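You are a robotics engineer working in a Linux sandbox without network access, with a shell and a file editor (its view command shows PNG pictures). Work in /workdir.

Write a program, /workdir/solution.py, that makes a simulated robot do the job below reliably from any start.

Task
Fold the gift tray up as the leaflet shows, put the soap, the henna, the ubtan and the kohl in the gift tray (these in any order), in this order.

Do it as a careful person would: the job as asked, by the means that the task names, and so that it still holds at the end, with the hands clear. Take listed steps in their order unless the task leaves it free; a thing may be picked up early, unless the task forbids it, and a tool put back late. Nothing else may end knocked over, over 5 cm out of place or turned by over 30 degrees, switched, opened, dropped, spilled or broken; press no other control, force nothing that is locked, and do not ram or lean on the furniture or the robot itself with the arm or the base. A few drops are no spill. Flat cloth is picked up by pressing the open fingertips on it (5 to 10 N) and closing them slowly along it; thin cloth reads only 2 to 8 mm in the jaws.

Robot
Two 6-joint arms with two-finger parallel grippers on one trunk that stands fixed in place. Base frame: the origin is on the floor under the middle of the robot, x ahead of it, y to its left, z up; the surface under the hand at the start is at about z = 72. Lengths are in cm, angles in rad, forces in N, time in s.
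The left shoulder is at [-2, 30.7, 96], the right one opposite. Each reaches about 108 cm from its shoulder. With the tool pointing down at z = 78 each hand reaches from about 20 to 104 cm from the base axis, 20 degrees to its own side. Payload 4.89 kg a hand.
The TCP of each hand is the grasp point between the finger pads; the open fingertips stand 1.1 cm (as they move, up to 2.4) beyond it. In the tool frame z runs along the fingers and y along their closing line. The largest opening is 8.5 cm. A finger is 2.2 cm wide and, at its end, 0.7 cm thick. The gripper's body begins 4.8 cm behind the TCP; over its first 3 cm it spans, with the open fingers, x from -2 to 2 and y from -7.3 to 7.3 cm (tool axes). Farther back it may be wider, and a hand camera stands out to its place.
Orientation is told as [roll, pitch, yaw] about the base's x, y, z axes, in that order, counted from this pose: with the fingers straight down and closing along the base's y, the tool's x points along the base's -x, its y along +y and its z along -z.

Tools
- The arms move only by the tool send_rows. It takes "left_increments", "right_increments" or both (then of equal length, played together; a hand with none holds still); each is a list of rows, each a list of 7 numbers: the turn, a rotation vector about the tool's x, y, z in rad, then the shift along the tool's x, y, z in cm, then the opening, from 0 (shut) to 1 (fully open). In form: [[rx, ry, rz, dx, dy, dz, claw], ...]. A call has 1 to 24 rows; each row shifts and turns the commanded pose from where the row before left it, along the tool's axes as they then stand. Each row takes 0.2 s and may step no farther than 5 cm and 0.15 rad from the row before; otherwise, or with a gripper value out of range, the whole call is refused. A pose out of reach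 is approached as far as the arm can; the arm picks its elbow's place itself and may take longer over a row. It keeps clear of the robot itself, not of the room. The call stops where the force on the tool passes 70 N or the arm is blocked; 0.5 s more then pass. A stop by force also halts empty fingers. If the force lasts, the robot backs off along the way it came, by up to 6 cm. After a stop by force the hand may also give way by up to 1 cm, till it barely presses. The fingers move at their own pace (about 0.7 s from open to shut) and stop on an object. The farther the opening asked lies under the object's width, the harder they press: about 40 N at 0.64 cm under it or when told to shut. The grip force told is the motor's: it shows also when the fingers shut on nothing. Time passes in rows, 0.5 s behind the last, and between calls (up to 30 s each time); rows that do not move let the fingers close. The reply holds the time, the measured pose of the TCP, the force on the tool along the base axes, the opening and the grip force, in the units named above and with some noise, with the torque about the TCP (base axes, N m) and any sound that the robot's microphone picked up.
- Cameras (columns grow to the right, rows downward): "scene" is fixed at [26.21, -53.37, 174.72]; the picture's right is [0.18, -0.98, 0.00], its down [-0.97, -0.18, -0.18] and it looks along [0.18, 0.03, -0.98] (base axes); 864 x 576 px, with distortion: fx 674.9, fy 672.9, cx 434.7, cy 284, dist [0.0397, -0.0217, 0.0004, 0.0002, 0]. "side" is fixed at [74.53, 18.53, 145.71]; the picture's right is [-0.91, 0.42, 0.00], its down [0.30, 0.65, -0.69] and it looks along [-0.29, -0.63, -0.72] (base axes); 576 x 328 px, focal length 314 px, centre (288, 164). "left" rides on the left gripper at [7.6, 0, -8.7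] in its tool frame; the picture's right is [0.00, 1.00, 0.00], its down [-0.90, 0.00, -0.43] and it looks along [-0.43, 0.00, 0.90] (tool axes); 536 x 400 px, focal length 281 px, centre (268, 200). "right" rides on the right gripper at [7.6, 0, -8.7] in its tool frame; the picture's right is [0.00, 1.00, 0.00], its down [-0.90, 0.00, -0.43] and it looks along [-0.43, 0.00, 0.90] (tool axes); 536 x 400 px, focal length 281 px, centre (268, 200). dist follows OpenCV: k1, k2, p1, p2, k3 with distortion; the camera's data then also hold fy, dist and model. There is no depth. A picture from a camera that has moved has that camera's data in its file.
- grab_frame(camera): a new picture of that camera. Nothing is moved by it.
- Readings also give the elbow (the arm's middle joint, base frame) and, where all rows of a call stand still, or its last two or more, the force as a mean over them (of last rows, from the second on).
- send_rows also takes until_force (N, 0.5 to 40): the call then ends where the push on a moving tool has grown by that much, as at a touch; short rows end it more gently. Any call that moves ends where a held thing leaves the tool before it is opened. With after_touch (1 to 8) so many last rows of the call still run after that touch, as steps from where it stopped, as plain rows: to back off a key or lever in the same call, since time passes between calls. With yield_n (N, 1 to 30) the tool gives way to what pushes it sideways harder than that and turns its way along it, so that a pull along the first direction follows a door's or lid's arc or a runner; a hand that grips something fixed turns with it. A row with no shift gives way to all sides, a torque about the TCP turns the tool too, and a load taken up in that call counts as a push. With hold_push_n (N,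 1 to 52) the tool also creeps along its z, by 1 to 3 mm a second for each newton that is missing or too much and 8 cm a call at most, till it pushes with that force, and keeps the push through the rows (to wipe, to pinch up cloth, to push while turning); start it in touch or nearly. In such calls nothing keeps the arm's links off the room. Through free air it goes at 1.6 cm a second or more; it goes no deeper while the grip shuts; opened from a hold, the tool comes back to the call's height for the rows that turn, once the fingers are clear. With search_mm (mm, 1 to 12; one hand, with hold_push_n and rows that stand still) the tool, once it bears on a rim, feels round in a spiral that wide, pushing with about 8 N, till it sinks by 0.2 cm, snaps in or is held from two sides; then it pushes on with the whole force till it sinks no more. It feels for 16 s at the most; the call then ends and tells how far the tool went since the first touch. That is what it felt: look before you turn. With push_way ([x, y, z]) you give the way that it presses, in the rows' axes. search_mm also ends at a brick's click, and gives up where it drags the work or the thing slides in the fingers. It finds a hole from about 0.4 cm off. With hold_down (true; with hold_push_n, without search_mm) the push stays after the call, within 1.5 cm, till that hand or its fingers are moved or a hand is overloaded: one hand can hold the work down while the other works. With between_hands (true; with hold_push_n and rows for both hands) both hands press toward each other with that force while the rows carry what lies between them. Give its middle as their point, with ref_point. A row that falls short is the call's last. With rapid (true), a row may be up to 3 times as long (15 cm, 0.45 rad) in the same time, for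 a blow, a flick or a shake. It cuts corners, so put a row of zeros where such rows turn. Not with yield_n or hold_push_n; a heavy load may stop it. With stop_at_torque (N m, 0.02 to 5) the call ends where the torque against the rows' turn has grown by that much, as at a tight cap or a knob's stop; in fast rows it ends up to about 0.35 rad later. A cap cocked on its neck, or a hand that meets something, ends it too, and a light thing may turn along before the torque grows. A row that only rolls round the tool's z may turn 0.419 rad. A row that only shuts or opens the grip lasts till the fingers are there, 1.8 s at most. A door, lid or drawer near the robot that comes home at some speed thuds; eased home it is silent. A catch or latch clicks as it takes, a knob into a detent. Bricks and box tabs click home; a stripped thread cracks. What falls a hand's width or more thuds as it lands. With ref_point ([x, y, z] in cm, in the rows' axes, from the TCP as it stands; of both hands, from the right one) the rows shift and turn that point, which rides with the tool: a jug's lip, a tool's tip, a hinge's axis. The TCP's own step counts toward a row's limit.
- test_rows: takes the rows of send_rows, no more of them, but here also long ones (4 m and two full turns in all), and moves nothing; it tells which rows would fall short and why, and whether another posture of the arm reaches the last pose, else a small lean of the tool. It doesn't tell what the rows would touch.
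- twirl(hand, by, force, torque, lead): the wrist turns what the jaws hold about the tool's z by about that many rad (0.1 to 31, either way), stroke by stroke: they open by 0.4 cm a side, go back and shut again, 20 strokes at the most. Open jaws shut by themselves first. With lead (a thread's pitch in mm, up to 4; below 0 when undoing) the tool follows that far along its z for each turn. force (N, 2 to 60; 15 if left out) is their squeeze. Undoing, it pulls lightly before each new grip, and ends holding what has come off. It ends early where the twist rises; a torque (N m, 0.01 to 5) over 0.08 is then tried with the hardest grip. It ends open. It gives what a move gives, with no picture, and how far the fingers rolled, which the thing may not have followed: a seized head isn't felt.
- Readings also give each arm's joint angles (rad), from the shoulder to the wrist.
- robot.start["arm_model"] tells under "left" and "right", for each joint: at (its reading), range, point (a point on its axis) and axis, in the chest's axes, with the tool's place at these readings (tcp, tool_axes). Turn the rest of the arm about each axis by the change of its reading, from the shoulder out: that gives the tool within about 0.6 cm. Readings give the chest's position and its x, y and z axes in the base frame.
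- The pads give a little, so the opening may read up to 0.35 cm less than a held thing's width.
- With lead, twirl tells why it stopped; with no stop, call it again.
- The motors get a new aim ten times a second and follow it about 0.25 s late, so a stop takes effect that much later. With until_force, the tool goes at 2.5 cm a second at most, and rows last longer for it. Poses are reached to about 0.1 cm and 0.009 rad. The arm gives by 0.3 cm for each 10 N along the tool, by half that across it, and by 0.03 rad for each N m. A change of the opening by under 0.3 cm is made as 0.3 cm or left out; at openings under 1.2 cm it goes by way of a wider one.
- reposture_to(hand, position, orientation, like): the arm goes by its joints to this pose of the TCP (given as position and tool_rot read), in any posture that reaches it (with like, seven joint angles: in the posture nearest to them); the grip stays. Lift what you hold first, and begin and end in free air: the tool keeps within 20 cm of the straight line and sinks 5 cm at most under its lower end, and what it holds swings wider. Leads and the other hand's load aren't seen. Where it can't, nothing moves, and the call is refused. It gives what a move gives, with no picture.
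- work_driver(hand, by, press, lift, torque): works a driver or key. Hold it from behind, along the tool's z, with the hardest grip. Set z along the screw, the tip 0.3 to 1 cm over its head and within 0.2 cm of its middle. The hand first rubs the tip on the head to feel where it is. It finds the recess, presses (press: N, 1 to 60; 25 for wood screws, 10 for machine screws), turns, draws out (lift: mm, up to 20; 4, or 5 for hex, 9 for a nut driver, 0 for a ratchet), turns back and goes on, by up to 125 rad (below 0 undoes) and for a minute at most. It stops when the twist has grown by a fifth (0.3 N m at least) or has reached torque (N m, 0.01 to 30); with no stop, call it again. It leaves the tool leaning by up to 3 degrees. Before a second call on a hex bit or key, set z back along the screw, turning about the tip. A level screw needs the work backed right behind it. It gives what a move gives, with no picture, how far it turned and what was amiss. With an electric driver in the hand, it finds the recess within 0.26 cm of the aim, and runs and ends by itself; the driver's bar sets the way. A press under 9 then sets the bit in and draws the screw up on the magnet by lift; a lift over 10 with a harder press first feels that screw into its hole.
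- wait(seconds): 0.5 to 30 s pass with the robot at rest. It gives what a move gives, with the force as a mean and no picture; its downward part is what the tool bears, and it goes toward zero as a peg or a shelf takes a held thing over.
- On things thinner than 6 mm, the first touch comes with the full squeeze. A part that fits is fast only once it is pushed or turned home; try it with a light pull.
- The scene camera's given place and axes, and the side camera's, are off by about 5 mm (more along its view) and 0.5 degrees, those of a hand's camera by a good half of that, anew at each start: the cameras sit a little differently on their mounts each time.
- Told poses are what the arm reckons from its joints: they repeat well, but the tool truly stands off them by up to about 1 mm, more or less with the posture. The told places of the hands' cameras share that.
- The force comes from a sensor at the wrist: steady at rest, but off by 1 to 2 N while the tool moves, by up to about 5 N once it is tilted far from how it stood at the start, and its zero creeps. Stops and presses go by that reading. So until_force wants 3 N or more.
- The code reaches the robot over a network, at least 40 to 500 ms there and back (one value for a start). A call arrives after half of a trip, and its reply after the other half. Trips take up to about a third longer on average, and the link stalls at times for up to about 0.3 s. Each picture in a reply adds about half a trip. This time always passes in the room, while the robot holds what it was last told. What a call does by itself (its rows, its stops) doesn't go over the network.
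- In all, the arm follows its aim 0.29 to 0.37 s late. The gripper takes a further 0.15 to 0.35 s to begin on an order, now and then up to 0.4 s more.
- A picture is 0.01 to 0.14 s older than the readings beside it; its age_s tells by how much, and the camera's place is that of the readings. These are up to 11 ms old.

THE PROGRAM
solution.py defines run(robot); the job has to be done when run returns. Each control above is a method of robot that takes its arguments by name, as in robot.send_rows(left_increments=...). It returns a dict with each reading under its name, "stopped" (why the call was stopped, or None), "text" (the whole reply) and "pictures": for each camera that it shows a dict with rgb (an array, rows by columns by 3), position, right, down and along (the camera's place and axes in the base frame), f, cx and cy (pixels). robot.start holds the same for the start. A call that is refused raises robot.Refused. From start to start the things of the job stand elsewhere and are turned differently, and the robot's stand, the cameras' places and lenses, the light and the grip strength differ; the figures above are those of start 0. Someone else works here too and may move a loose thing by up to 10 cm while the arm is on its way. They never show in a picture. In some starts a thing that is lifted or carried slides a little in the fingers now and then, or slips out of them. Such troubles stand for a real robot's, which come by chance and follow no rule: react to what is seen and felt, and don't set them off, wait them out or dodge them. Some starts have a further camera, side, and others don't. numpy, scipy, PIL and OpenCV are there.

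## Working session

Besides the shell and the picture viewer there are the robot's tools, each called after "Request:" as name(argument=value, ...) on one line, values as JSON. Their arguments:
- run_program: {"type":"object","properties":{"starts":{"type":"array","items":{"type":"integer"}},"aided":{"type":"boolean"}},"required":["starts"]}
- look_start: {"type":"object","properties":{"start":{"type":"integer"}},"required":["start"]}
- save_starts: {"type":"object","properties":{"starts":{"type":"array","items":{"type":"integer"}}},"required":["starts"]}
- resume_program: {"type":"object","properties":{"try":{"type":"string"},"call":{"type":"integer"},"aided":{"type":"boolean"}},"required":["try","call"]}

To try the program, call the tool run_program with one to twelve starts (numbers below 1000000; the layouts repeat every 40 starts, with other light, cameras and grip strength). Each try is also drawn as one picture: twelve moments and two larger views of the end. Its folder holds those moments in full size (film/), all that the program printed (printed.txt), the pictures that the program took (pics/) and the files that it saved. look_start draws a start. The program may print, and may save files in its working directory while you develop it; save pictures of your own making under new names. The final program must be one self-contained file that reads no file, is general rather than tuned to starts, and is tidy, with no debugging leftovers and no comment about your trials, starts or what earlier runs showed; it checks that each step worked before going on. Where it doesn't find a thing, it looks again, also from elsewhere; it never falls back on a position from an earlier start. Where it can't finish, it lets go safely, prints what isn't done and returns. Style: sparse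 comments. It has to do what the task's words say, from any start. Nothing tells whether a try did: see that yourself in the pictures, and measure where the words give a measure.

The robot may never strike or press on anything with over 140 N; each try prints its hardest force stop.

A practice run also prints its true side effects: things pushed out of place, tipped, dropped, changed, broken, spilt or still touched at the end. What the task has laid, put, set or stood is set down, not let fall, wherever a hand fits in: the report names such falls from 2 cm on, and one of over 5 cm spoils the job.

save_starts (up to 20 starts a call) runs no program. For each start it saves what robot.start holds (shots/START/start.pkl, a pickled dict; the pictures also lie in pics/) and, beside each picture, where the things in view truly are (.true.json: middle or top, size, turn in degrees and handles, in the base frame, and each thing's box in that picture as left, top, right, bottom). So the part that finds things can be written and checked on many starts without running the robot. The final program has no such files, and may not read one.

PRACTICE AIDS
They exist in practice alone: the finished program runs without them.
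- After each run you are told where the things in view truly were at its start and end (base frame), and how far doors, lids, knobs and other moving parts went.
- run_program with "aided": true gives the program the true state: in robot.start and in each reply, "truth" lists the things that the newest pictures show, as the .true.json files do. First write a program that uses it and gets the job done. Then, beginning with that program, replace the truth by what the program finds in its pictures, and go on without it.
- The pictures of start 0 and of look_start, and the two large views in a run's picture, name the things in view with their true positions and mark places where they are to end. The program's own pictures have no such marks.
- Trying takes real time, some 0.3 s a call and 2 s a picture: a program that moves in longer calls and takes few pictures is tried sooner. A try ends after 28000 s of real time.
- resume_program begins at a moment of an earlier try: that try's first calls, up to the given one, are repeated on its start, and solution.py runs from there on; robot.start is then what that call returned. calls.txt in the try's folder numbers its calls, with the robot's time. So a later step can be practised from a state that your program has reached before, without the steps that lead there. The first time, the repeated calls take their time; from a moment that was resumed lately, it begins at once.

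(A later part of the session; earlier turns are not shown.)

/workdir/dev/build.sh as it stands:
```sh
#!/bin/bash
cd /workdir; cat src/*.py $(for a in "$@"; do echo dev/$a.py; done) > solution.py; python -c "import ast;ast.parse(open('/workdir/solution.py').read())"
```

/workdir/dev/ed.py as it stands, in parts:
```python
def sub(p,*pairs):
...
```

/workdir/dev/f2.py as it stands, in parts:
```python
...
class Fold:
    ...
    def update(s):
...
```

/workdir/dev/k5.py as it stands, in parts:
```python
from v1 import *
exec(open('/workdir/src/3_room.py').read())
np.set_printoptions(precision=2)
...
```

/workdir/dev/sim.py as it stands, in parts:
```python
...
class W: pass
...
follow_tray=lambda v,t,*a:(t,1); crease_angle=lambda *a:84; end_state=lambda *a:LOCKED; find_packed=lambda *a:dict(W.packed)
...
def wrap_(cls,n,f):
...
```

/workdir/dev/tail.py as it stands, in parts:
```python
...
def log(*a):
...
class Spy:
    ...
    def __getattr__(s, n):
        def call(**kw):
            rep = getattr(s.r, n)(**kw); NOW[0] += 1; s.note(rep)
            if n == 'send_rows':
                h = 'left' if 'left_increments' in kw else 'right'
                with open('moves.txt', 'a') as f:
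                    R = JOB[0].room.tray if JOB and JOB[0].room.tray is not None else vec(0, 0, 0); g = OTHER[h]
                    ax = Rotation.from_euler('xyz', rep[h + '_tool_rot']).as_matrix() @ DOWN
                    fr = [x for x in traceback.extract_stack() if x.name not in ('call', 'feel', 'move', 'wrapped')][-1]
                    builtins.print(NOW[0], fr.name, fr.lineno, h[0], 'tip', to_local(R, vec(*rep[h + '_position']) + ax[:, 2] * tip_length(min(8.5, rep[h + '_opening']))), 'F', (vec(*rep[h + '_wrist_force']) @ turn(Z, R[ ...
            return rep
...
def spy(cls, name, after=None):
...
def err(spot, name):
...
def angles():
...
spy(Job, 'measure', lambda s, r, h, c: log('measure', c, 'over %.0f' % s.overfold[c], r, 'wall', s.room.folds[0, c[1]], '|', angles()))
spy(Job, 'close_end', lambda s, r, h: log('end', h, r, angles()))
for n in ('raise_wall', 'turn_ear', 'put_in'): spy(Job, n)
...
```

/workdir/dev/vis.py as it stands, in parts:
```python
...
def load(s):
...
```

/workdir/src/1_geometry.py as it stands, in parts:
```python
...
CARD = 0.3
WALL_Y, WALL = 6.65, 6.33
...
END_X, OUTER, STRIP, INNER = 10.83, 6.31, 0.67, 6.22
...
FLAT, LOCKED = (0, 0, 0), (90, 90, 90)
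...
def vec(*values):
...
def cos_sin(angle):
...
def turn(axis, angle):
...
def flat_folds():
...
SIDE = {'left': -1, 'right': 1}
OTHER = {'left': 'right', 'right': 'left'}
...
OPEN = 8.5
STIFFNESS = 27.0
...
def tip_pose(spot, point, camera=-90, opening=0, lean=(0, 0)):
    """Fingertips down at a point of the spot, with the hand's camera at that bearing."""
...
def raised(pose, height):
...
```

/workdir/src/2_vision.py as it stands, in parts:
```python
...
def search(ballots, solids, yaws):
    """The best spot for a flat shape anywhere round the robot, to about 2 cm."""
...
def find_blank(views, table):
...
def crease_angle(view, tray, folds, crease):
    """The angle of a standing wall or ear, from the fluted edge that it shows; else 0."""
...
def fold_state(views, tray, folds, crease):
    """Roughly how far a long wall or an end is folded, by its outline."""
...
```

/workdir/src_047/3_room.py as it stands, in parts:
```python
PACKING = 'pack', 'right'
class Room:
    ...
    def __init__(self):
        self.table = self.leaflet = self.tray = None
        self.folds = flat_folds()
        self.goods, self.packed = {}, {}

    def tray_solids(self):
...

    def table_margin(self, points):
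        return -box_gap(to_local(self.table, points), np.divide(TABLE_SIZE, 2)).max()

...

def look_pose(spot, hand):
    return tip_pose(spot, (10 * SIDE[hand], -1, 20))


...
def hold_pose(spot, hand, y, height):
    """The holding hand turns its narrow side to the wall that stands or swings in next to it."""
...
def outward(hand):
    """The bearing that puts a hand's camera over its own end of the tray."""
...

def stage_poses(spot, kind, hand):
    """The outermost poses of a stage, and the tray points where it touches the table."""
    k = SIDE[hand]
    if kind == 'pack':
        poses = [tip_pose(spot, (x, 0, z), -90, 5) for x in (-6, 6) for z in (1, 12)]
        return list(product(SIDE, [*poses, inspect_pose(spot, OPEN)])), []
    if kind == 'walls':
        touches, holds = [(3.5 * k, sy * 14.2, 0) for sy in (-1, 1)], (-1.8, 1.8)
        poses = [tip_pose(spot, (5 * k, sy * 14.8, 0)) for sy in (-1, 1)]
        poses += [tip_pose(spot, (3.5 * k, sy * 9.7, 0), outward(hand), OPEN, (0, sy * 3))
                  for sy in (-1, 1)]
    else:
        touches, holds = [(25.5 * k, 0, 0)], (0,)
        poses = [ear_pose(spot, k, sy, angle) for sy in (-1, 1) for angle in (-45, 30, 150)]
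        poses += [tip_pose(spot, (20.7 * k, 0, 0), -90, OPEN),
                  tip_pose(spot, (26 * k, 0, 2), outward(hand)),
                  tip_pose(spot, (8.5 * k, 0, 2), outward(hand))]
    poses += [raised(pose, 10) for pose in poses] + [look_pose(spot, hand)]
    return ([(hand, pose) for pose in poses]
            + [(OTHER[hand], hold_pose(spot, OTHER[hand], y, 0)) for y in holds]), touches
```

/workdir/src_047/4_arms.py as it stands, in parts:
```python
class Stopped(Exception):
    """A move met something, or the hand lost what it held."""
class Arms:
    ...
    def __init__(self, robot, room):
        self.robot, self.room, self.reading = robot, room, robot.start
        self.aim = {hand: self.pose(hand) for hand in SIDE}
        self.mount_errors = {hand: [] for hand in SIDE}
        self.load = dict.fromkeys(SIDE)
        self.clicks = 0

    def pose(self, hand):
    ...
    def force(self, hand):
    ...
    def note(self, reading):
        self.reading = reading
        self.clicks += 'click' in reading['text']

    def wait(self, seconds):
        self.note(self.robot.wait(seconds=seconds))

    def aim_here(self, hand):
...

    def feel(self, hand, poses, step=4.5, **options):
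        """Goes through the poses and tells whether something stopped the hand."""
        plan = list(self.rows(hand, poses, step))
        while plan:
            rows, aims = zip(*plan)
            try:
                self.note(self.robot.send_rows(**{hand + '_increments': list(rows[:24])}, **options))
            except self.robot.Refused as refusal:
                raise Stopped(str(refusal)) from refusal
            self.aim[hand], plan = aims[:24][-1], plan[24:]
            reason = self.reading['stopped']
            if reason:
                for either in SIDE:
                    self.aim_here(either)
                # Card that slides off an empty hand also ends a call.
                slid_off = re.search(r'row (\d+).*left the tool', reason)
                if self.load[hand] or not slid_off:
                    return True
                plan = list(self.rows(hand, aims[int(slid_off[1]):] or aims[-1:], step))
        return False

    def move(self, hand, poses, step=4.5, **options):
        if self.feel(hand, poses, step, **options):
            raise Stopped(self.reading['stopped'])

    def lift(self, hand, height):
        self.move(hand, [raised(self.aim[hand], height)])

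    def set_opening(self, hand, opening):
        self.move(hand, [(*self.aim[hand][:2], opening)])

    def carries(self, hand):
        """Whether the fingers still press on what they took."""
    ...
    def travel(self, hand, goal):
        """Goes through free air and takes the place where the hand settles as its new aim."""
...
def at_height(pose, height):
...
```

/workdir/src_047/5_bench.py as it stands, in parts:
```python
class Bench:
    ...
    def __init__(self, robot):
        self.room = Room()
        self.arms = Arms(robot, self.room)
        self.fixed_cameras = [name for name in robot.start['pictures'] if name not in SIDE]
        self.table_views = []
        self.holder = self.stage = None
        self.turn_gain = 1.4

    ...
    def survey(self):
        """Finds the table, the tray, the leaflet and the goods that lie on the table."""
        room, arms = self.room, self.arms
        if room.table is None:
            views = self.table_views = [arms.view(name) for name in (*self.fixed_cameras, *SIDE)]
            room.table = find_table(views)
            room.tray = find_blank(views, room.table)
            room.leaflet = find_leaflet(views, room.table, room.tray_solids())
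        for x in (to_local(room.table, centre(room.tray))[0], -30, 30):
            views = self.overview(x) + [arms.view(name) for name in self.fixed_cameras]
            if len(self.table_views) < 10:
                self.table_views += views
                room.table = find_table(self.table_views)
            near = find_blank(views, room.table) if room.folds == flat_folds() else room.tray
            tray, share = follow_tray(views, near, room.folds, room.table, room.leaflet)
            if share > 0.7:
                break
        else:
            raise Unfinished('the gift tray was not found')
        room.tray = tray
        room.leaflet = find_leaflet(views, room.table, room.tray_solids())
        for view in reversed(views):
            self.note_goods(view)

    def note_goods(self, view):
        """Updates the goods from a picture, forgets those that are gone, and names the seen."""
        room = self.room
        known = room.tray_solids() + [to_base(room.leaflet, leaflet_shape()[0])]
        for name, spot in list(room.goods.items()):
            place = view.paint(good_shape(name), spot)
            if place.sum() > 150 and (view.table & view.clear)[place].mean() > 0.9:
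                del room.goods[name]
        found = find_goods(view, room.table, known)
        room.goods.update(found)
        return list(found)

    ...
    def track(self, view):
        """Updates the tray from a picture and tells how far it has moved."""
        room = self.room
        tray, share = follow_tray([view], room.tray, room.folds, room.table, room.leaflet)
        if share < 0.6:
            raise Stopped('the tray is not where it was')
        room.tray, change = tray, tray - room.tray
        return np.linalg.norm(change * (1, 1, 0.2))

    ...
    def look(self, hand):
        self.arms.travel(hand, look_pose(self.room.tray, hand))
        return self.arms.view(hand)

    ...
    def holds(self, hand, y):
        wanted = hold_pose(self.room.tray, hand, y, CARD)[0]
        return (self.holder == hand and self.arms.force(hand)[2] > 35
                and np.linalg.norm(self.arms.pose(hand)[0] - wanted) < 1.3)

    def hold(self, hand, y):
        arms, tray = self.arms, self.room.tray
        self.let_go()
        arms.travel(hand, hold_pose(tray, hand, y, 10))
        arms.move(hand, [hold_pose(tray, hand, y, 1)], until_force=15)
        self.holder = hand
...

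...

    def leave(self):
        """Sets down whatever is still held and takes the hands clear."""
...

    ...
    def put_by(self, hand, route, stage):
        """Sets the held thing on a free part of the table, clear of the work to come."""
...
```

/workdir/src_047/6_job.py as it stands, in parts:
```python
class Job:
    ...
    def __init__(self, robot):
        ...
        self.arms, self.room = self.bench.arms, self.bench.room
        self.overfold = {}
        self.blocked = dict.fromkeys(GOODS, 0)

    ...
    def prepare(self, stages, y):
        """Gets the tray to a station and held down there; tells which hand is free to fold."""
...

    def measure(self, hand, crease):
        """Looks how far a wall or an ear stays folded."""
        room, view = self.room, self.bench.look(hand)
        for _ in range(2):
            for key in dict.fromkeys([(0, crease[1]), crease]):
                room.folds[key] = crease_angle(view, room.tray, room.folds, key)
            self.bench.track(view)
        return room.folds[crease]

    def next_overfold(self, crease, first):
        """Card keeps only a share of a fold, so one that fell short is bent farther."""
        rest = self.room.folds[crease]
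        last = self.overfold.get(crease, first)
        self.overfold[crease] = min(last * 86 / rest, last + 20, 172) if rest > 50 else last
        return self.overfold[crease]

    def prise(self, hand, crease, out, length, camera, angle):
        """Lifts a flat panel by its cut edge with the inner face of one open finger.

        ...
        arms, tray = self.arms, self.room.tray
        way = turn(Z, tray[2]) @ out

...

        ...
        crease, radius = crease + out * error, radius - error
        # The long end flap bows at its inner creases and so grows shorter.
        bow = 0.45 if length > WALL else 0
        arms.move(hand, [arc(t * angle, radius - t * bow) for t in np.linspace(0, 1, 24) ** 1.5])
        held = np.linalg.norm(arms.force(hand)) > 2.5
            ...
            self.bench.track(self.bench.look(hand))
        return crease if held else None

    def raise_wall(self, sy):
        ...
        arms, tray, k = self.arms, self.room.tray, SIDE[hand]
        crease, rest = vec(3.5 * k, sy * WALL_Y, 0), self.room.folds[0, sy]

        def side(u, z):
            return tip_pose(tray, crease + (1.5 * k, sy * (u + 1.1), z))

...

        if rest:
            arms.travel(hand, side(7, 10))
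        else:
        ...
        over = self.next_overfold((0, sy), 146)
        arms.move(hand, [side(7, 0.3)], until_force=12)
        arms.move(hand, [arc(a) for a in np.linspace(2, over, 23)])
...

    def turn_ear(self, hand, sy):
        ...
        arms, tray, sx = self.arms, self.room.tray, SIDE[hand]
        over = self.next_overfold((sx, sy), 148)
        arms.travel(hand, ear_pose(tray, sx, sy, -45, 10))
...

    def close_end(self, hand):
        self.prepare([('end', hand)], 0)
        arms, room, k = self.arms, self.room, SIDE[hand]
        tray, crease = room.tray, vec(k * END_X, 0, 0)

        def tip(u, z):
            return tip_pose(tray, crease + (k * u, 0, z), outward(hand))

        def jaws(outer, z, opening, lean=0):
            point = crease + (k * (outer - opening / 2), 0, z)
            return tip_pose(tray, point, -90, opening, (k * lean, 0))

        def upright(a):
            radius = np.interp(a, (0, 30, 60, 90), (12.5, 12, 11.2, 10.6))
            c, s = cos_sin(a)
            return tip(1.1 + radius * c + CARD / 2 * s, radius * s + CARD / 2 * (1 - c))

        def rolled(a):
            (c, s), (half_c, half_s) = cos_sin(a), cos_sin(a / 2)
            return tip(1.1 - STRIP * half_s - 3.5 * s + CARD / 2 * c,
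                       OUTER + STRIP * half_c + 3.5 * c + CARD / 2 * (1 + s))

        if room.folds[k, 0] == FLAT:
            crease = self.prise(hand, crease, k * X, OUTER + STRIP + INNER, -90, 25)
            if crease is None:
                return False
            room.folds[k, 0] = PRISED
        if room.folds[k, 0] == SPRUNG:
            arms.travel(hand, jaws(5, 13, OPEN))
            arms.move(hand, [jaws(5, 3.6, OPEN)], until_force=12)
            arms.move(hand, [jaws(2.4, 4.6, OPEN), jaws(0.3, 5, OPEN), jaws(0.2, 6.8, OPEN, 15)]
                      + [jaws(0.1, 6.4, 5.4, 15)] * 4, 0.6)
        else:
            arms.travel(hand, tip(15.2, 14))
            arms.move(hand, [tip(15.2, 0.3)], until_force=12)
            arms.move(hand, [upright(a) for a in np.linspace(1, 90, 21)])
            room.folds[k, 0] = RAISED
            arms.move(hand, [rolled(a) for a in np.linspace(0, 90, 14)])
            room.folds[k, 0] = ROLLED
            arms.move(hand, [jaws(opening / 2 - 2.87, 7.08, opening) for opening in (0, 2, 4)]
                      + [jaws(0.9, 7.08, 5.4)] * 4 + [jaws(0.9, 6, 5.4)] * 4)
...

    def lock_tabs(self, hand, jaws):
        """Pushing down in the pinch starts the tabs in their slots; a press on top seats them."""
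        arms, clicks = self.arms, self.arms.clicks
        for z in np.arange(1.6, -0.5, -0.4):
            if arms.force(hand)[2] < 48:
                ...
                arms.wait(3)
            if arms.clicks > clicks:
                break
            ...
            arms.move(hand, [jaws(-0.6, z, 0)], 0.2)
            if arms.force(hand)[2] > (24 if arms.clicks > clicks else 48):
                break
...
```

View /tmp/f.png

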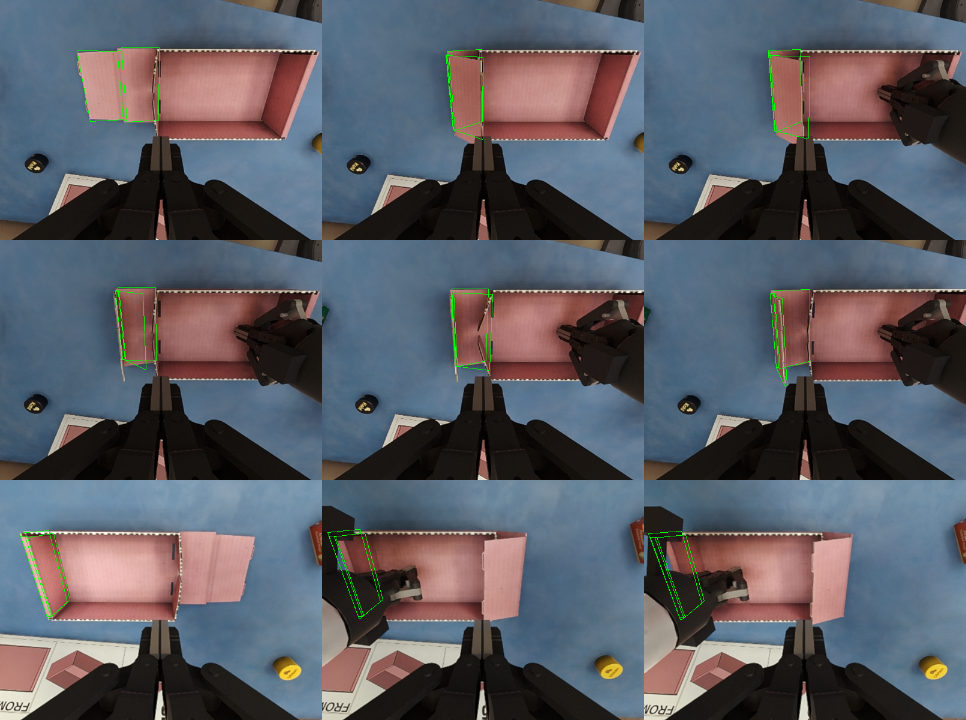

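```bash
cd /workdir; python - <<'E'
import sys; sys.path.insert(0,'dev')
from ed import sub
sub('src/3_room.py',
("        self.folds = flat_folds()\n", "        self.folds = flat_folds()\n        self.loose_crease = None\n"),
("    def table_margin(", '''    def follow(self, views, tray):
        """The tray's spot and how well it fits; a crease that was let go halfway is judged anew."""
        for _ in range(3 if self.loose_crease else 1):
            if self.loose_crease:
                self.folds[self.loose_crease] = fold_state(views, tray, self.folds, self.loose_crease)
            tray, share = follow_tray(views, tray, self.folds, self.table, self.leaflet)
        return tray, share

    def table_margin('''),
("""def look_pose(spot, hand):
    return tip_pose(spot, (10 * SIDE[hand], -1, 20))""", """def look_pose(spot, hand, opening=0):
    return tip_pose(spot, (10 * SIDE[hand], -1, 20), -90, opening)"""),
("    poses += [raised(pose, 10) for pose in poses] + [look_pose", """    if kind == 'mend':
        poses += [tip_pose(spot, (x * k, 0, 6), -90, 6.3, (22 * k, 0)) for x in (8.5, 20.5)]
    poses += [raised(pose, 10) for pose in poses] + [look_pose"""),
("def stage_poses(", '''class End:
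    """Poses at a hand's own end of the tray, by their distance out from its crease and height."""

    def __init__(self, tray, hand, crease):
        self.tray, self.hand, self.crease = tray, hand, crease

    def point(self, out, height):
        return self.crease + (SIDE[self.hand] * out, 0, height)

    def side(self, out, height):
        """Shut fingers whose inward side is there."""
        return tip_pose(self.tray, self.point(out + 1.1, height), outward(self.hand))

    def raising(self, angle, radii):
        radius = np.interp(angle, (0, 30, 60, 90), radii)
        c, s = cos_sin(angle)
        return self.side(radius * c + CARD / 2 * s, radius * s + CARD / 2 * (1 - c))

    def rolling(self, angle):
        (c, s), (half_c, half_s) = cos_sin(angle), cos_sin(angle / 2)
        return self.side(CARD / 2 * c - STRIP * half_s - 3.5 * s,
                         OUTER + STRIP * half_c + 3.5 * c + CARD / 2 * (1 + s))

    def jaws(self, out, height, opening, lean=0):
        """Jaws astride the end, with the tip of the outer pad there."""
        c, s = cos_sin(lean)
        point = self.point(out - opening / 2 * c, height + opening / 2 * s)
        return tip_pose(self.tray, point, -90, opening, (SIDE[self.hand] * lean, 0))


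def stage_poses('''))

sub('src/4_arms.py',
("        self.clicks = 0\n", "        self.holder = self.brace = None\n        self.clicks = 0\n"),
("""        self.clicks += 'click' in reading['text']
""", """        self.clicks += 'click' in reading['text']
        if reading['stopped']:
            for hand in SIDE:
                self.aim_here(hand)
"""),
(("    def feel(", "    def move("), '''    def feel(self, hand, poses, step=4.5, **options):
        """Goes through the poses and tells whether something stopped the hand."""
        plan, jolts = list(self.rows(hand, poses, step)), 0
        while plan:
            rows, aims = zip(*plan)
            if self.holder == OTHER[hand] and self.force(self.holder)[2] < 25:
                self.bear_down(self.holder, self.brace)
            try:
                reading = self.robot.send_rows(**{hand + '_increments': list(rows[:24])}, **options)
            except self.robot.Refused as refusal:
                raise Stopped(str(refusal)) from refusal
            stop = re.search(r'row (\\d+) \\((\\w+) hand', reading['stopped'] or '')
            done = int(stop[1]) if stop else 24
            self.aim[hand], plan = aims[:max(done, 1)][-1], plan[done:]
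            self.note(reading)
            if not reading['stopped']:
                continue
            # The move goes on where card only slid off the fingers or the other hand was jolted.
            if stop and stop[2] == self.holder != hand and jolts < 2:
                jolts += 1
                done = np.argmin([np.linalg.norm(aim[0] - self.aim[hand][0]) for aim in aims[:done + 1]])
            elif self.load[hand] or not stop or 'left the tool' not in reading['stopped']:
                return True
            plan = list(self.rows(hand, aims[done:] or aims[-1:], step))
        return False

'''),
("    def set_opening(", '''    def bear_down(self, hand, brace):
        """Presses down until the hand is next moved, with that level force on it."""
        self.holder, self.brace = hand, brace
        press = dict(hold_push_n=46, hold_down=True, push_way=(-self.aim[hand][1][2]).tolist())
        self.move(hand, [self.aim[hand]] * 6, **press)
        self.aim_here(hand)
        for _ in range(2):
            position, axes, opening = self.aim[hand]
            position = position + (self.force(hand) * (1, 1, 0) - brace) / STIFFNESS
            self.move(hand, [(position, axes, opening)] * 3, **press)

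    def let_go(self):
        hand, self.holder = self.holder, None
        if hand:
            self.lift(hand, 10)
            self.aim_here(hand)

    def set_opening('''))

sub('src/5_bench.py',
("        self.holder = self.stage = None", "        self.stage = None"),
("""            near = find_blank(views, room.table) if room.folds == flat_folds() else room.tray
            tray, share = follow_tray(views, near, room.folds, room.table, room.leaflet)
""", """            flat = room.folds == flat_folds() and not room.loose_crease
            tray, share = room.follow(views, find_blank(views, room.table) if flat else room.tray)
"""),
("""        tray, share = follow_tray([view], room.tray, room.folds, room.table, room.leaflet)
        if share < 0.6:
""", """        tray, share = room.follow([view], room.tray)
        if share < 0.6:
"""),
("""        tray, share = follow_tray([view], room.tray, room.folds, room.table, room.leaflet)
        return share""", """        tray, share = room.follow([view], room.tray)
        return share"""),
("        self.arms.travel(hand, look_pose(self.room.tray, hand))", "        self.arms.travel(hand, look_pose(self.room.tray, hand, OPEN if self.room.loose_crease else 0))"),
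("        return (self.holder == hand and", "        return (self.arms.holder == hand and"),
(("        self.let_go()\n        arms.travel(hand, hold_pose", "    def leave("), '''        arms.let_go()
        arms.travel(hand, hold_pose(tray, hand, y, 10))
        arms.move(hand, [hold_pose(tray, hand, y, 1)], until_force=15)
        # Bracing toward the wall that is next keeps the tray from giving way to the other hand.
        arms.bear_down(hand, 8 * np.sign(y) * turn(Z, tray[2]) @ Y)

    def back_off(self):
        """Takes both hands straight up from whatever they were at."""
        arms, self.stage = self.arms, None
        for hand in SIDE:
            if hand != arms.holder:
                opening = arms.pose(hand)[2]
                if not arms.load[hand] and 0.15 < opening < 3:
                    arms.feel(hand, [(*arms.aim[hand][:2], 3.6)])
                arms.feel(hand, [at_height(arms.aim[hand], 17)], 1.5)
        arms.let_go()
        for hand in SIDE:
            if arms.carries(hand):
                self.put_by(hand, [self.room.tray], PACKING)

'''),
("""        room = self.room
        self.let_go()
""", """        room = self.room
        self.arms.let_go()
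"""))

sub('src/6_job.py',
("        self.overfold = {}\n", "        self.creases, self.overfold = {}, {}\n"),
(("    def measure(", "    def prise("), '''    def measure(self, hand, crease):
        """Looks how far a wall or an ear stays folded."""
        room, wall = self.room, (0, crease[1])
        room.loose_crease = None
        view = self.bench.look(hand)
        for _ in range(2):
            room.folds[wall] = (crease_angle(view, room.tray, room.folds, wall)
                                or fold_state([view], room.tray, room.folds, wall))
            if crease != wall:
                room.folds[crease] = crease_angle(view, room.tray, room.folds, crease)
            self.bench.track(view)
        # Card keeps only a share of a fold, so one that fell short is bent farther next time.
        rest, last = room.folds[crease], self.overfold[crease]
        if rest > 50:
            self.overfold[crease] = min(last * 86 / rest, last + 20, 172)
        return rest

'''),
("""        rest = self.room.folds[crease]
""", "") if False else ("        crease, rest = vec(3.5 * k, sy * WALL_Y, 0), self.room.folds[0, sy]\n", "        crease, rest = vec(3.5 * k, sy * WALL_Y, 0), self.room.folds[0, sy]\n        self.room.loose_crease = 0, sy\n"),
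(("        if rest:\n", "        arms.move(hand, [side(7, 0.3)]"), '''        if rest < 25 and not self.prise(hand, (0, sy), crease, outward(hand), 33):
            return False
        crease, over = self.creases.get((0, sy), crease), self.overfold.setdefault((0, sy), 146)
        arms.travel(hand, side(7, 5 if rest < 25 else 10))
'''),
(("    def prise(", "        way = turn(Z"), '''    def prise(self, hand, key, crease, camera, angle):
        """Lifts a flat panel by its cut edge with the inner face of one open finger.

        Notes where the crease truly lies, and tells whether the edge stayed on the finger.
        """
        arms, tray, out = self.arms, self.room.tray, vec(*key, 0)
        # The long flap of an end bows at its inner creases and so grows shorter.
        length, bow = (WALL, 0) if key[1] else (OUTER + STRIP + INNER, 0.45)
'''),
("""        # The long end flap bows at its inner creases and so grows shorter.
        bow = 0.45 if length > WALL else 0
""", "        self.creases.setdefault(key, crease)\n"),
("        return crease if held else None", "        return held"),
("        over = self.next_overfold((sx, sy), 148)", "        over = self.overfold.setdefault((sx, sy), 148)"),
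(("    def close_end(", "    def lock_tabs("), '''    def close_end(self, hand):
        arms, room, key = self.arms, self.room, (SIDE[hand], 0)
        self.prepare([('end', hand), ('mend', hand)], 0)
        before, clicks, crease = room.folds[key], arms.clicks, vec(*key, 0) * END_X
        outer, bend = before[0], sum(before[1:])
        if bend > 35:
            self.prepare([('mend', hand)], 0)
        room.loose_crease = key
        if bend <= 35 and outer + bend / 2 < 20 and not self.prise(hand, key, crease, -90, 25):
            return False
        end = End(room.tray, hand, self.creases.get(key, crease))
        (self.catch_end if bend > 35 else self.roll_end)(hand, end)
        # The jaws rise as they close, which lifts the tabs over the floor.
        pinch = ((0.3, 5.5, 5), (0.2, 4.5, 4.4), (0.2, 3.2, 3.8), (0.2, 2, 3.3), (0.2, 2.2, 2.6),
                 (0.2, 2.45, 2), (0.2, 2.7, 1.4), (0.15, 3.1, 0.8), (-0.2, 3.1, 0))
        arms.move(hand, [end.jaws(*stop) for stop in pinch for _ in range(5)])
        if 0.7 < arms.pose(hand)[2] < 1.15:
            self.lock_tabs(hand, end.jaws)
        arms.move(hand, [(*arms.aim[hand][:2], 3.6)] * 4 + [end.jaws(1.5, 11, 3.6)], 2)
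        self.bench.track(self.bench.look(hand))
        # An end that stands but has not clicked is pressed home once more.
        if room.folds[key] != LOCKED or arms.clicks == clicks and before != LOCKED:
            return False
        room.loose_crease = None
        room.folds.update({(key[0], -1): 90, (key[0], 1): 90, (0, -1): 88, (0, 1): 88})
        return True

    def roll_end(self, hand, end):
        """Raises a straight end flap, rolls it over the ears and gets the jaws astride it."""
        arms = self.arms
        arms.travel(hand, end.side(14.1, 14))
        arms.move(hand, [end.side(14.1, 0.3)], until_force=12)
        arms.move(hand, [end.raising(a, (12.6, 12, 11.2, 10.6)) for a in np.linspace(1, 90, 21)])
        arms.move(hand, [end.rolling(a) for a in np.linspace(0, 90, 14)])
        arms.move(hand, [end.jaws(opening / 2 - 2.87, 7.08, opening) for opening in (0, 2, 4)]
                  + [end.jaws(0.9, 7.08, 5.4)] * 4 + [end.jaws(0.9, 6, 5.4)] * 4)

    def catch_end(self, hand, end):
        """Gets the jaws astride an end that was rolled before and has sprung back."""
        arms, radii = self.arms, (5.7, 5.6, 5.3, 4.9)
        arms.travel(hand, end.side(13, 14))
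        arms.move(hand, [end.side(13, 0.5), end.side(6.7, 0.5)], until_force=20)
        arms.move(hand, [end.raising(a, radii) for a in np.linspace(5, 90, 16)])
        arms.wait(6)
        arms.move(hand, [end.side(4, 4), end.side(9, 4), end.side(9, 15)], 1.5)
        arms.travel(hand, end.jaws(12.3, 13, 6.3, 22))
        # The inner fingertip rides over the inner wall, while the lower outer one lifts the outer wall.
        way = ((12.3, 6.2, 6.3), (6.8, 6.2, 6.3), (5.8, 5.9, 6.3), (5.2, 5.3, 6.3), (4.8, 4.5, 6.3),
               (3.6, 4.6, 5.8), (2, 4.8, 5.4), (0.4, 5, 5.4))
        arms.move(hand, [end.jaws(*way[0], 22)], until_force=12)
        arms.move(hand, [end.jaws(*stop, 22) for stop in way]
                  + [end.jaws(0.4, 5.7 - lean / 30, 5.3, lean) for lean in (18, 14, 10, 6, 3)], 0.6)

'''))
E
sed -i 's/^spy(Job, .prise.*/spy(Job, "prise", lambda s, r, h, key, c, *a: log("prise", h, r, s.creases[key] - c))/' dev/tail.py
sed -i "s/log('end', h, r, angles())/log('end', h, r, s.room.folds[SIDE[h], 0], angles())/" dev/tail.py
dev/build.sh tail; cat dev/sim.py
```

```text
"""kinematic dry run of the whole job: sim.py first last  (n>=30: mixed layouts)"""
import sys,pickle,time,glob,traceback,builtins
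src=''.join(open(f).read() for f in sorted(glob.glob('/workdir/src/*.py'))); open('/tmp/all.py','w').write(src)
exec(compile(src,'/tmp/all.py','exec'))
np.set_printoptions(precision=0,suppress=True,linewidth=200)
LAY=pickle.load(open('/workdir/dev/layouts.pkl','rb'))
rel=lambda t,s:vec(*to_local(t,centre(s))[:2],s[2]-t[2])
def layout(n):
    W.base=n%30
    if n<30: return LAY[n]
    g=np.random.default_rng(n); a,b=LAY[n%30],LAY[g.integers(30)]
    t=a[0]+(b[0]-a[0])*g.uniform(0,0.5)+g.normal(0,(1.5,1.5,2))
    f=lambda s:moved(t,*rel(a[0],s))
    return t,f(a[1]),f(a[2]),{k:f(s)+(0,0,g.uniform(0,180)*(k in JARS)) for k,s in a[3].items()}
class W: pass
def read(a):
    r={'text':'','stopped':None}
    for h in SIDE:
        p=a.aim[h]; q=joints_for(h,p)
        if q is None: W.bad.add('unreachable '+caller()); q=W.q[h]
        W.q[h]=q
        r.update({h+'_position':p[0],h+'_tool_rot':Rotation.from_matrix(p[1]@DOWN).as_euler('xyz'),h+'_opening':p[2],h+'_joint angles':np.insert(q,2,0),h+'_finger_force':17,h+'_wrist_force':vec(0,0,46)})
    a.reading=r
def caller(): return [x.name for x in traceback.extract_stack() if x.filename=='/tmp/all.py' and x.name not in('move','travel','lift','rest')][-1]
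def feel(a,hand,poses,step=4.5,**o):
    others=body_of(OTHER[hand],a.aim[OTHER[hand]],W.q[OTHER[hand]])
    for _,p in list(a.rows(hand,poses,4.9)):
        q=joints_for(hand,p)
        if q is None: W.bad.add('unreachable '+caller()); continue
        if abs(q-W.q[hand]).max()>1: W.bad.add('jump '+caller())
        W.q[hand]=q
        W.arm=min(W.arm,(ball_gap(body_of(hand,p,q),others),caller())); W.room=min(W.room,(a.room.clearance(hand,p),caller()))
    a.aim[hand]=poses[-1] if poses else a.aim[hand]; read(a); W.calls+=1
    if o.get('until_force')==3 and caller()=='prise': a.aim[hand]=raised(a.aim[hand],0.6); read(a); return True
    return False
Arms.feel=feel; Arms.wait=lambda a,s:None; Arms.view=lambda a,c:c
def force(a,h):
    f=sys._getframe(1)
    return f.f_locals['way']*12 if f.f_code.co_name=='prise' else vec(0,0,46)
Arms.force=force
find_table=lambda v:W.L[0]; find_leaflet=lambda *a:W.L[2]; find_blank=lambda *a:W.L[1] if W.job.room.tray is None else W.job.room.tray
follow_tray=lambda v,t,*a:(t,1); crease_angle=lambda *a:84; end_state=lambda *a:LOCKED; find_packed=lambda *a:dict(W.packed)
Bench.note_goods=lambda b,v:list(b.room.goods)
def wrap_(cls,n,f):
    g=getattr(cls,n)
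    def w(s,*a):
        x=f(s,*a); r=g(s,*a); x and x(r); return r
    setattr(cls,n,w)
wrap_(Bench,'set_down',lambda s,h,o,sp,fl,*a:W.packed.update({s.arms.load[h]:rel(s.room.tray,sp)}) if fl else W.msg.append('by:'+s.arms.load[h][0]))
wrap_(Bench,'draw_out',lambda s,n:W.msg.append('draw:'+n[0]))
wrap_(Room,'best_station',lambda s,st:lambda r:W.msg.append(r[1][0][0]+r[1][1][0]+'%.1f'%r[2]+('' if r[0] is s.tray else str((rel(s.table,r[0])-rel(s.table,s.tray)).round().astype(int).tolist()).replace(' ',''))))
oi=Stopped.__init__
def si(s,m): oi(s,m); W.bad.add(f'{m} in {caller()}')
Stopped.__init__=si
def one(n):
    W.L=layout(n); W.q={}; W.bad=set(); W.msg=[]; W.packed={}; W.arm=W.room=(99,''); W.calls=0; t=time.time()
    a=W(); d=pickle.load(open(f'/workdir/shots/{W.base}/start.pkl','rb')); a.aim={h:(vec(*d[h+'_position']),DOWN,8.5) for h in SIDE}; read(a)
    rb=W(); rb.start={**a.reading,'pictures':{'scene':0}}
    job=W.job=Job(rb); job.room.goods=dict(W.L[3])
    globals()['print']=lambda *a:W.bad.add(' '.join(map(str,a)).upper())
    try: job.fold(); job.pack()
    except Unfinished as e: print(e)
    job.bench.leave()
    if W.bad or W.arm[0]<1 or W.room[0]<0.3 or len(sys.argv)>3:
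        builtins.print(n,' '.join(W.msg[:14]),'| arm %.1f %s'%W.arm,'room %.1f %s'%W.room,W.calls,'%.0fs'%(time.time()-t),sorted(W.bad),flush=True)
if __name__=='__main__':
    for n in range(int(sys.argv[1]),int(sys.argv[2])): one(n)
```

```bash
cd /workdir; python - <<'E'
import sys; sys.path.insert(0,'dev')
from ed import sub
sub('src/4_arms.py',("        self.clicks = 0\n","        self.clicked = False\n"),("self.clicks += 'click'","self.clicked |= 'click'"))
sub('src/6_job.py',
("        before, clicks, crease = room.folds[key], arms.clicks, vec(*key, 0) * END_X\n","        before, crease = room.folds[key], vec(*key, 0) * END_X\n"),
("        room.loose_crease = key\n","        room.loose_crease, arms.clicked = key, False\n"),
("        if room.folds[key] != LOCKED or arms.clicks == clicks and before != LOCKED:","        if room.folds[key] != LOCKED or not (arms.clicked or before == LOCKED):"),
("        arms, clicks = self.arms, self.arms.clicks\n","        arms = self.arms\n"),
("            if arms.clicks > clicks:","            if arms.clicked:"),
("24 if arms.clicks > clicks else 48","24 if arms.clicked else 48"))
sub('dev/sim.py',("end_state=lambda *a:LOCKED","fold_state=lambda v,t,f,c:(W.tries.setdefault(c,[]).append(1) or (54,49,49) if 'close_end' in [x.name for x in traceback.extract_stack()][-4:] and 0 else W.state.get(c,f[c]))"),
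("wrap_(Bench,'draw_out'","wrap_(Job,'roll_end',lambda s,h,e:W.state.update({(SIDE[h],0):(54,49,49) if MEND else LOCKED}) or setattr(s.arms,'clicked',True))\nwrap_(Job,'catch_end',lambda s,h,e:W.state.update({(SIDE[h],0):LOCKED}) or setattr(s.arms,'clicked',True))\nimport os; MEND=os.environ.get('MEND')\nwrap_(Bench,'draw_out'"),
("W.packed={};","W.packed={}; W.state={};"))
E
cat > dev/inj.py <<'E'


# ---- fault injection ----
import random
PLAN = {}
base_getattr = Spy.__getattr__
def inj_getattr(s, n):
    call = base_getattr(s, n)
    if n != 'send_rows': return call
    def f(**kw):
        fr = [x for x in traceback.extract_stack() if x.name not in ('f', 'call', 'feel', 'move', 'wrapped')][-1]
        key = next(k for k in kw if k.endswith('increments')); h = key.split('_')[0]; rows = kw[key]
        if PLAN.get('where') == fr.name and len(rows) >= 9 and 'until_force' not in kw or PLAN.get('where') == fr.name == 'turn_ear' and len(rows) > 15:
            PLAN['n'] -= 1
            if PLAN['n'] < 0:
                kind = PLAN['kind']; PLAN.clear(); m = random.randrange(2, len(rows) - 1)
                call(**{**kw, key: rows[:m]})
                rep = call(**{key: [[0, 0, 0, 0.05 * (-1) ** i, 0, 0, rows[m - 1][6]] for i in range(12)], 'until_force': 0.5})
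                log('INJECT', kind, fr.name, fr.lineno, m, len(rows), bool(rep['stopped']))
                if kind == 'jolt': rep = call(**{OTHER[h] + '_increments': [[0, 0, 0, 0, 0, -0.1, 0]] * 2}); rep = call(**{OTHER[h] + '_increments': [[0, 0, 0, 0, 0, -round(rep[OTHER[h] + '_wrist_force'][2] / 28, 2), 0]]})
                return {**rep, 'stopped': f"stopped in row {m} ({OTHER[h] if kind == 'jolt' else h} hand): injected"}
        return call(**kw)
    return f
Spy.__getattr__ = inj_getattr
DONE = {}
def arm_(name, choices, times=1, p=1):
    g = getattr(Job, name)
    def wrapped(self, *a):
        DONE[name, a] = DONE.get((name, a), 0) + 1; PLAN.clear()
        if DONE[name, a] <= times and random.random() < p:
            w, n = random.choice(choices); PLAN.update(where=w, n=n, kind=random.choice(['abort'] * 3 + ['jolt']))
        return g(self, *a)
    setattr(Job, name, wrapped)
arm_('raise_wall', [('prise', 0), ('raise_wall', 0), ('raise_wall', 0)], p=0.6)
arm_('turn_ear', [('turn_ear', 0)], p=0.15)
arm_('close_end', [('prise', 0), ('roll_end', 0), ('roll_end', 0), ('roll_end', 1), ('roll_end', 1), ('roll_end', 2), ('close_end', 0), ('close_end', 1), ('close_end', 1)])
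def prep(s, r, st, y):
    if s.room.loose_crease:
        for c in ('scene', r): s.arms.robot.grab_frame(camera=c)
        log('  loose', s.room.loose_crease, s.room.folds[s.room.loose_crease], angles(), err(s.room.tray, 'gift tray'))
spy(Job, 'prepare', prep)
E
sed -i "s/('call', 'feel', 'move', 'wrapped')/('f', 'call', 'feel', 'move', 'wrapped')/" dev/tail.py
dev/build.sh tail inj; (MEND=1 python dev/sim.py 0 15 v > /tmp/s1 2>&1 &) ; MEND=1 timeout 560 python dev/sim.py 15 30 v > /tmp/s2 2>&1; sleep 5; cat /tmp/s1 /tmp/s2 | sed -E 's/ (w|e|p)[lr][0-9.]+(\[[^]]*\])?//g; s/ by:.//g' | cut -c1-200
```

```text
0 ml0.9 mr0.6 | arm 2.9 raise_wall room 3.6 put_by 244 18s []
1 ml0.9 mr0.8 | arm 2.9 raise_wall room 3.6 pick 249 21s []
2 mr0.7 ml1.0 | arm 2.9 raise_wall room 2.2 raise_wall 258 21s []
3 ml0.9 mr1.0 draw:k draw:h | arm 2.9 raise_wall room 5.1 draw_out 234 8s []
4 mr0.9 ml1.0 | arm 2.9 raise_wall room 2.4 pick 269 19s []
5 ml1.0 mr1.0 | arm 2.9 raise_wall room 2.8 raise_wall 241 13s []
6 ml1.0 mr0.6 draw:k draw:h | arm 2.9 raise_wall room 5.4 draw_out 249 16s []
7 ml1.0 mr1.0 | arm 2.7 turn_ear room 2.1 raise_wall 223 7s []
8 ml0.9 mr0.6 | arm 2.9 raise_wall room 2.4 slide_tray 234 8s []
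9 mr0.7 ml1.0 | arm 2.9 raise_wall room 2.1 turn_ear 242 11s []
10 ml0.9 mr1.0[0,5,0] | arm 2.9 raise_wall room 2.3 slide_tray 265 32s []
11 mr0.4 ml1.0 | arm 2.9 raise_wall room 1.7 turn_ear 275 23s []
15 mr1.0 ml1.0 | arm 2.9 raise_wall room 3.7 raise_wall 214 6s []
16 ml0.9 mr1.0 | arm 2.8 turn_ear room 2.2 pick 240 11s []
17 ml0.9 mr1.0 | arm 2.3 turn_ear room 5.5 raise_wall 224 7s []
18 ml1.0 mr0.7 | arm 2.9 raise_wall room 2.8 pick 262 29s []
19 mr0.7 ml1.0 | arm 2.9 raise_wall room 1.8 turn_ear 258 19s []
20 mr0.9 ml1.0 | arm 2.9 raise_wall room 2.5 slide_tray 237 21s []
21 mr1.0 ml1.0 | arm 2.9 raise_wall room 3.5 prise 231 7s []
22 mr1.0 ml1.0 draw:h | arm 2.9 raise_wall room 4.3 draw_out 227 7s []
23 ml0.6 mr0.9 | arm 2.3 turn_ear room 2.3 set_down 248 11s []
24 mr1.0 ml0.9 | arm 2.9 raise_wall room 3.3 turn_ear 252 19s []
25 mr1.0 ml1.0 | arm 2.9 raise_wall room 3.6 pick 257 20s []
26 ml1.0 mr1.0 | arm 2.9 raise_wall room 2.1 pick 238 10s []
27 mr1.0 ml1.0 | arm 2.9 raise_wall room 2.4 set_opening 248 15s []
28 mr0.9 ml1.0 | arm 2.9 raise_wall room 3.3 pick 244 13s []
29 ml0.9 mr1.0 | arm 2.9 raise_wall room 4.9 turn_ear 235 10s []
```

```bash
cd /workdir; tail -3 /tmp/s1 | sed -E 's/ (w|e|p)[lr][0-9.]+(\[[^]]*\])?//g; s/ by:.//g' | cut -c1-200
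```

```text
9 mr0.7 ml1.0 | arm 2.9 raise_wall room 2.1 turn_ear 242 11s []
10 ml0.9 mr1.0[0,5,0] | arm 2.9 raise_wall room 2.3 slide_tray 265 32s []
11 mr0.4 ml1.0 | arm 2.9 raise_wall room 1.7 turn_ear 275 23s []
```

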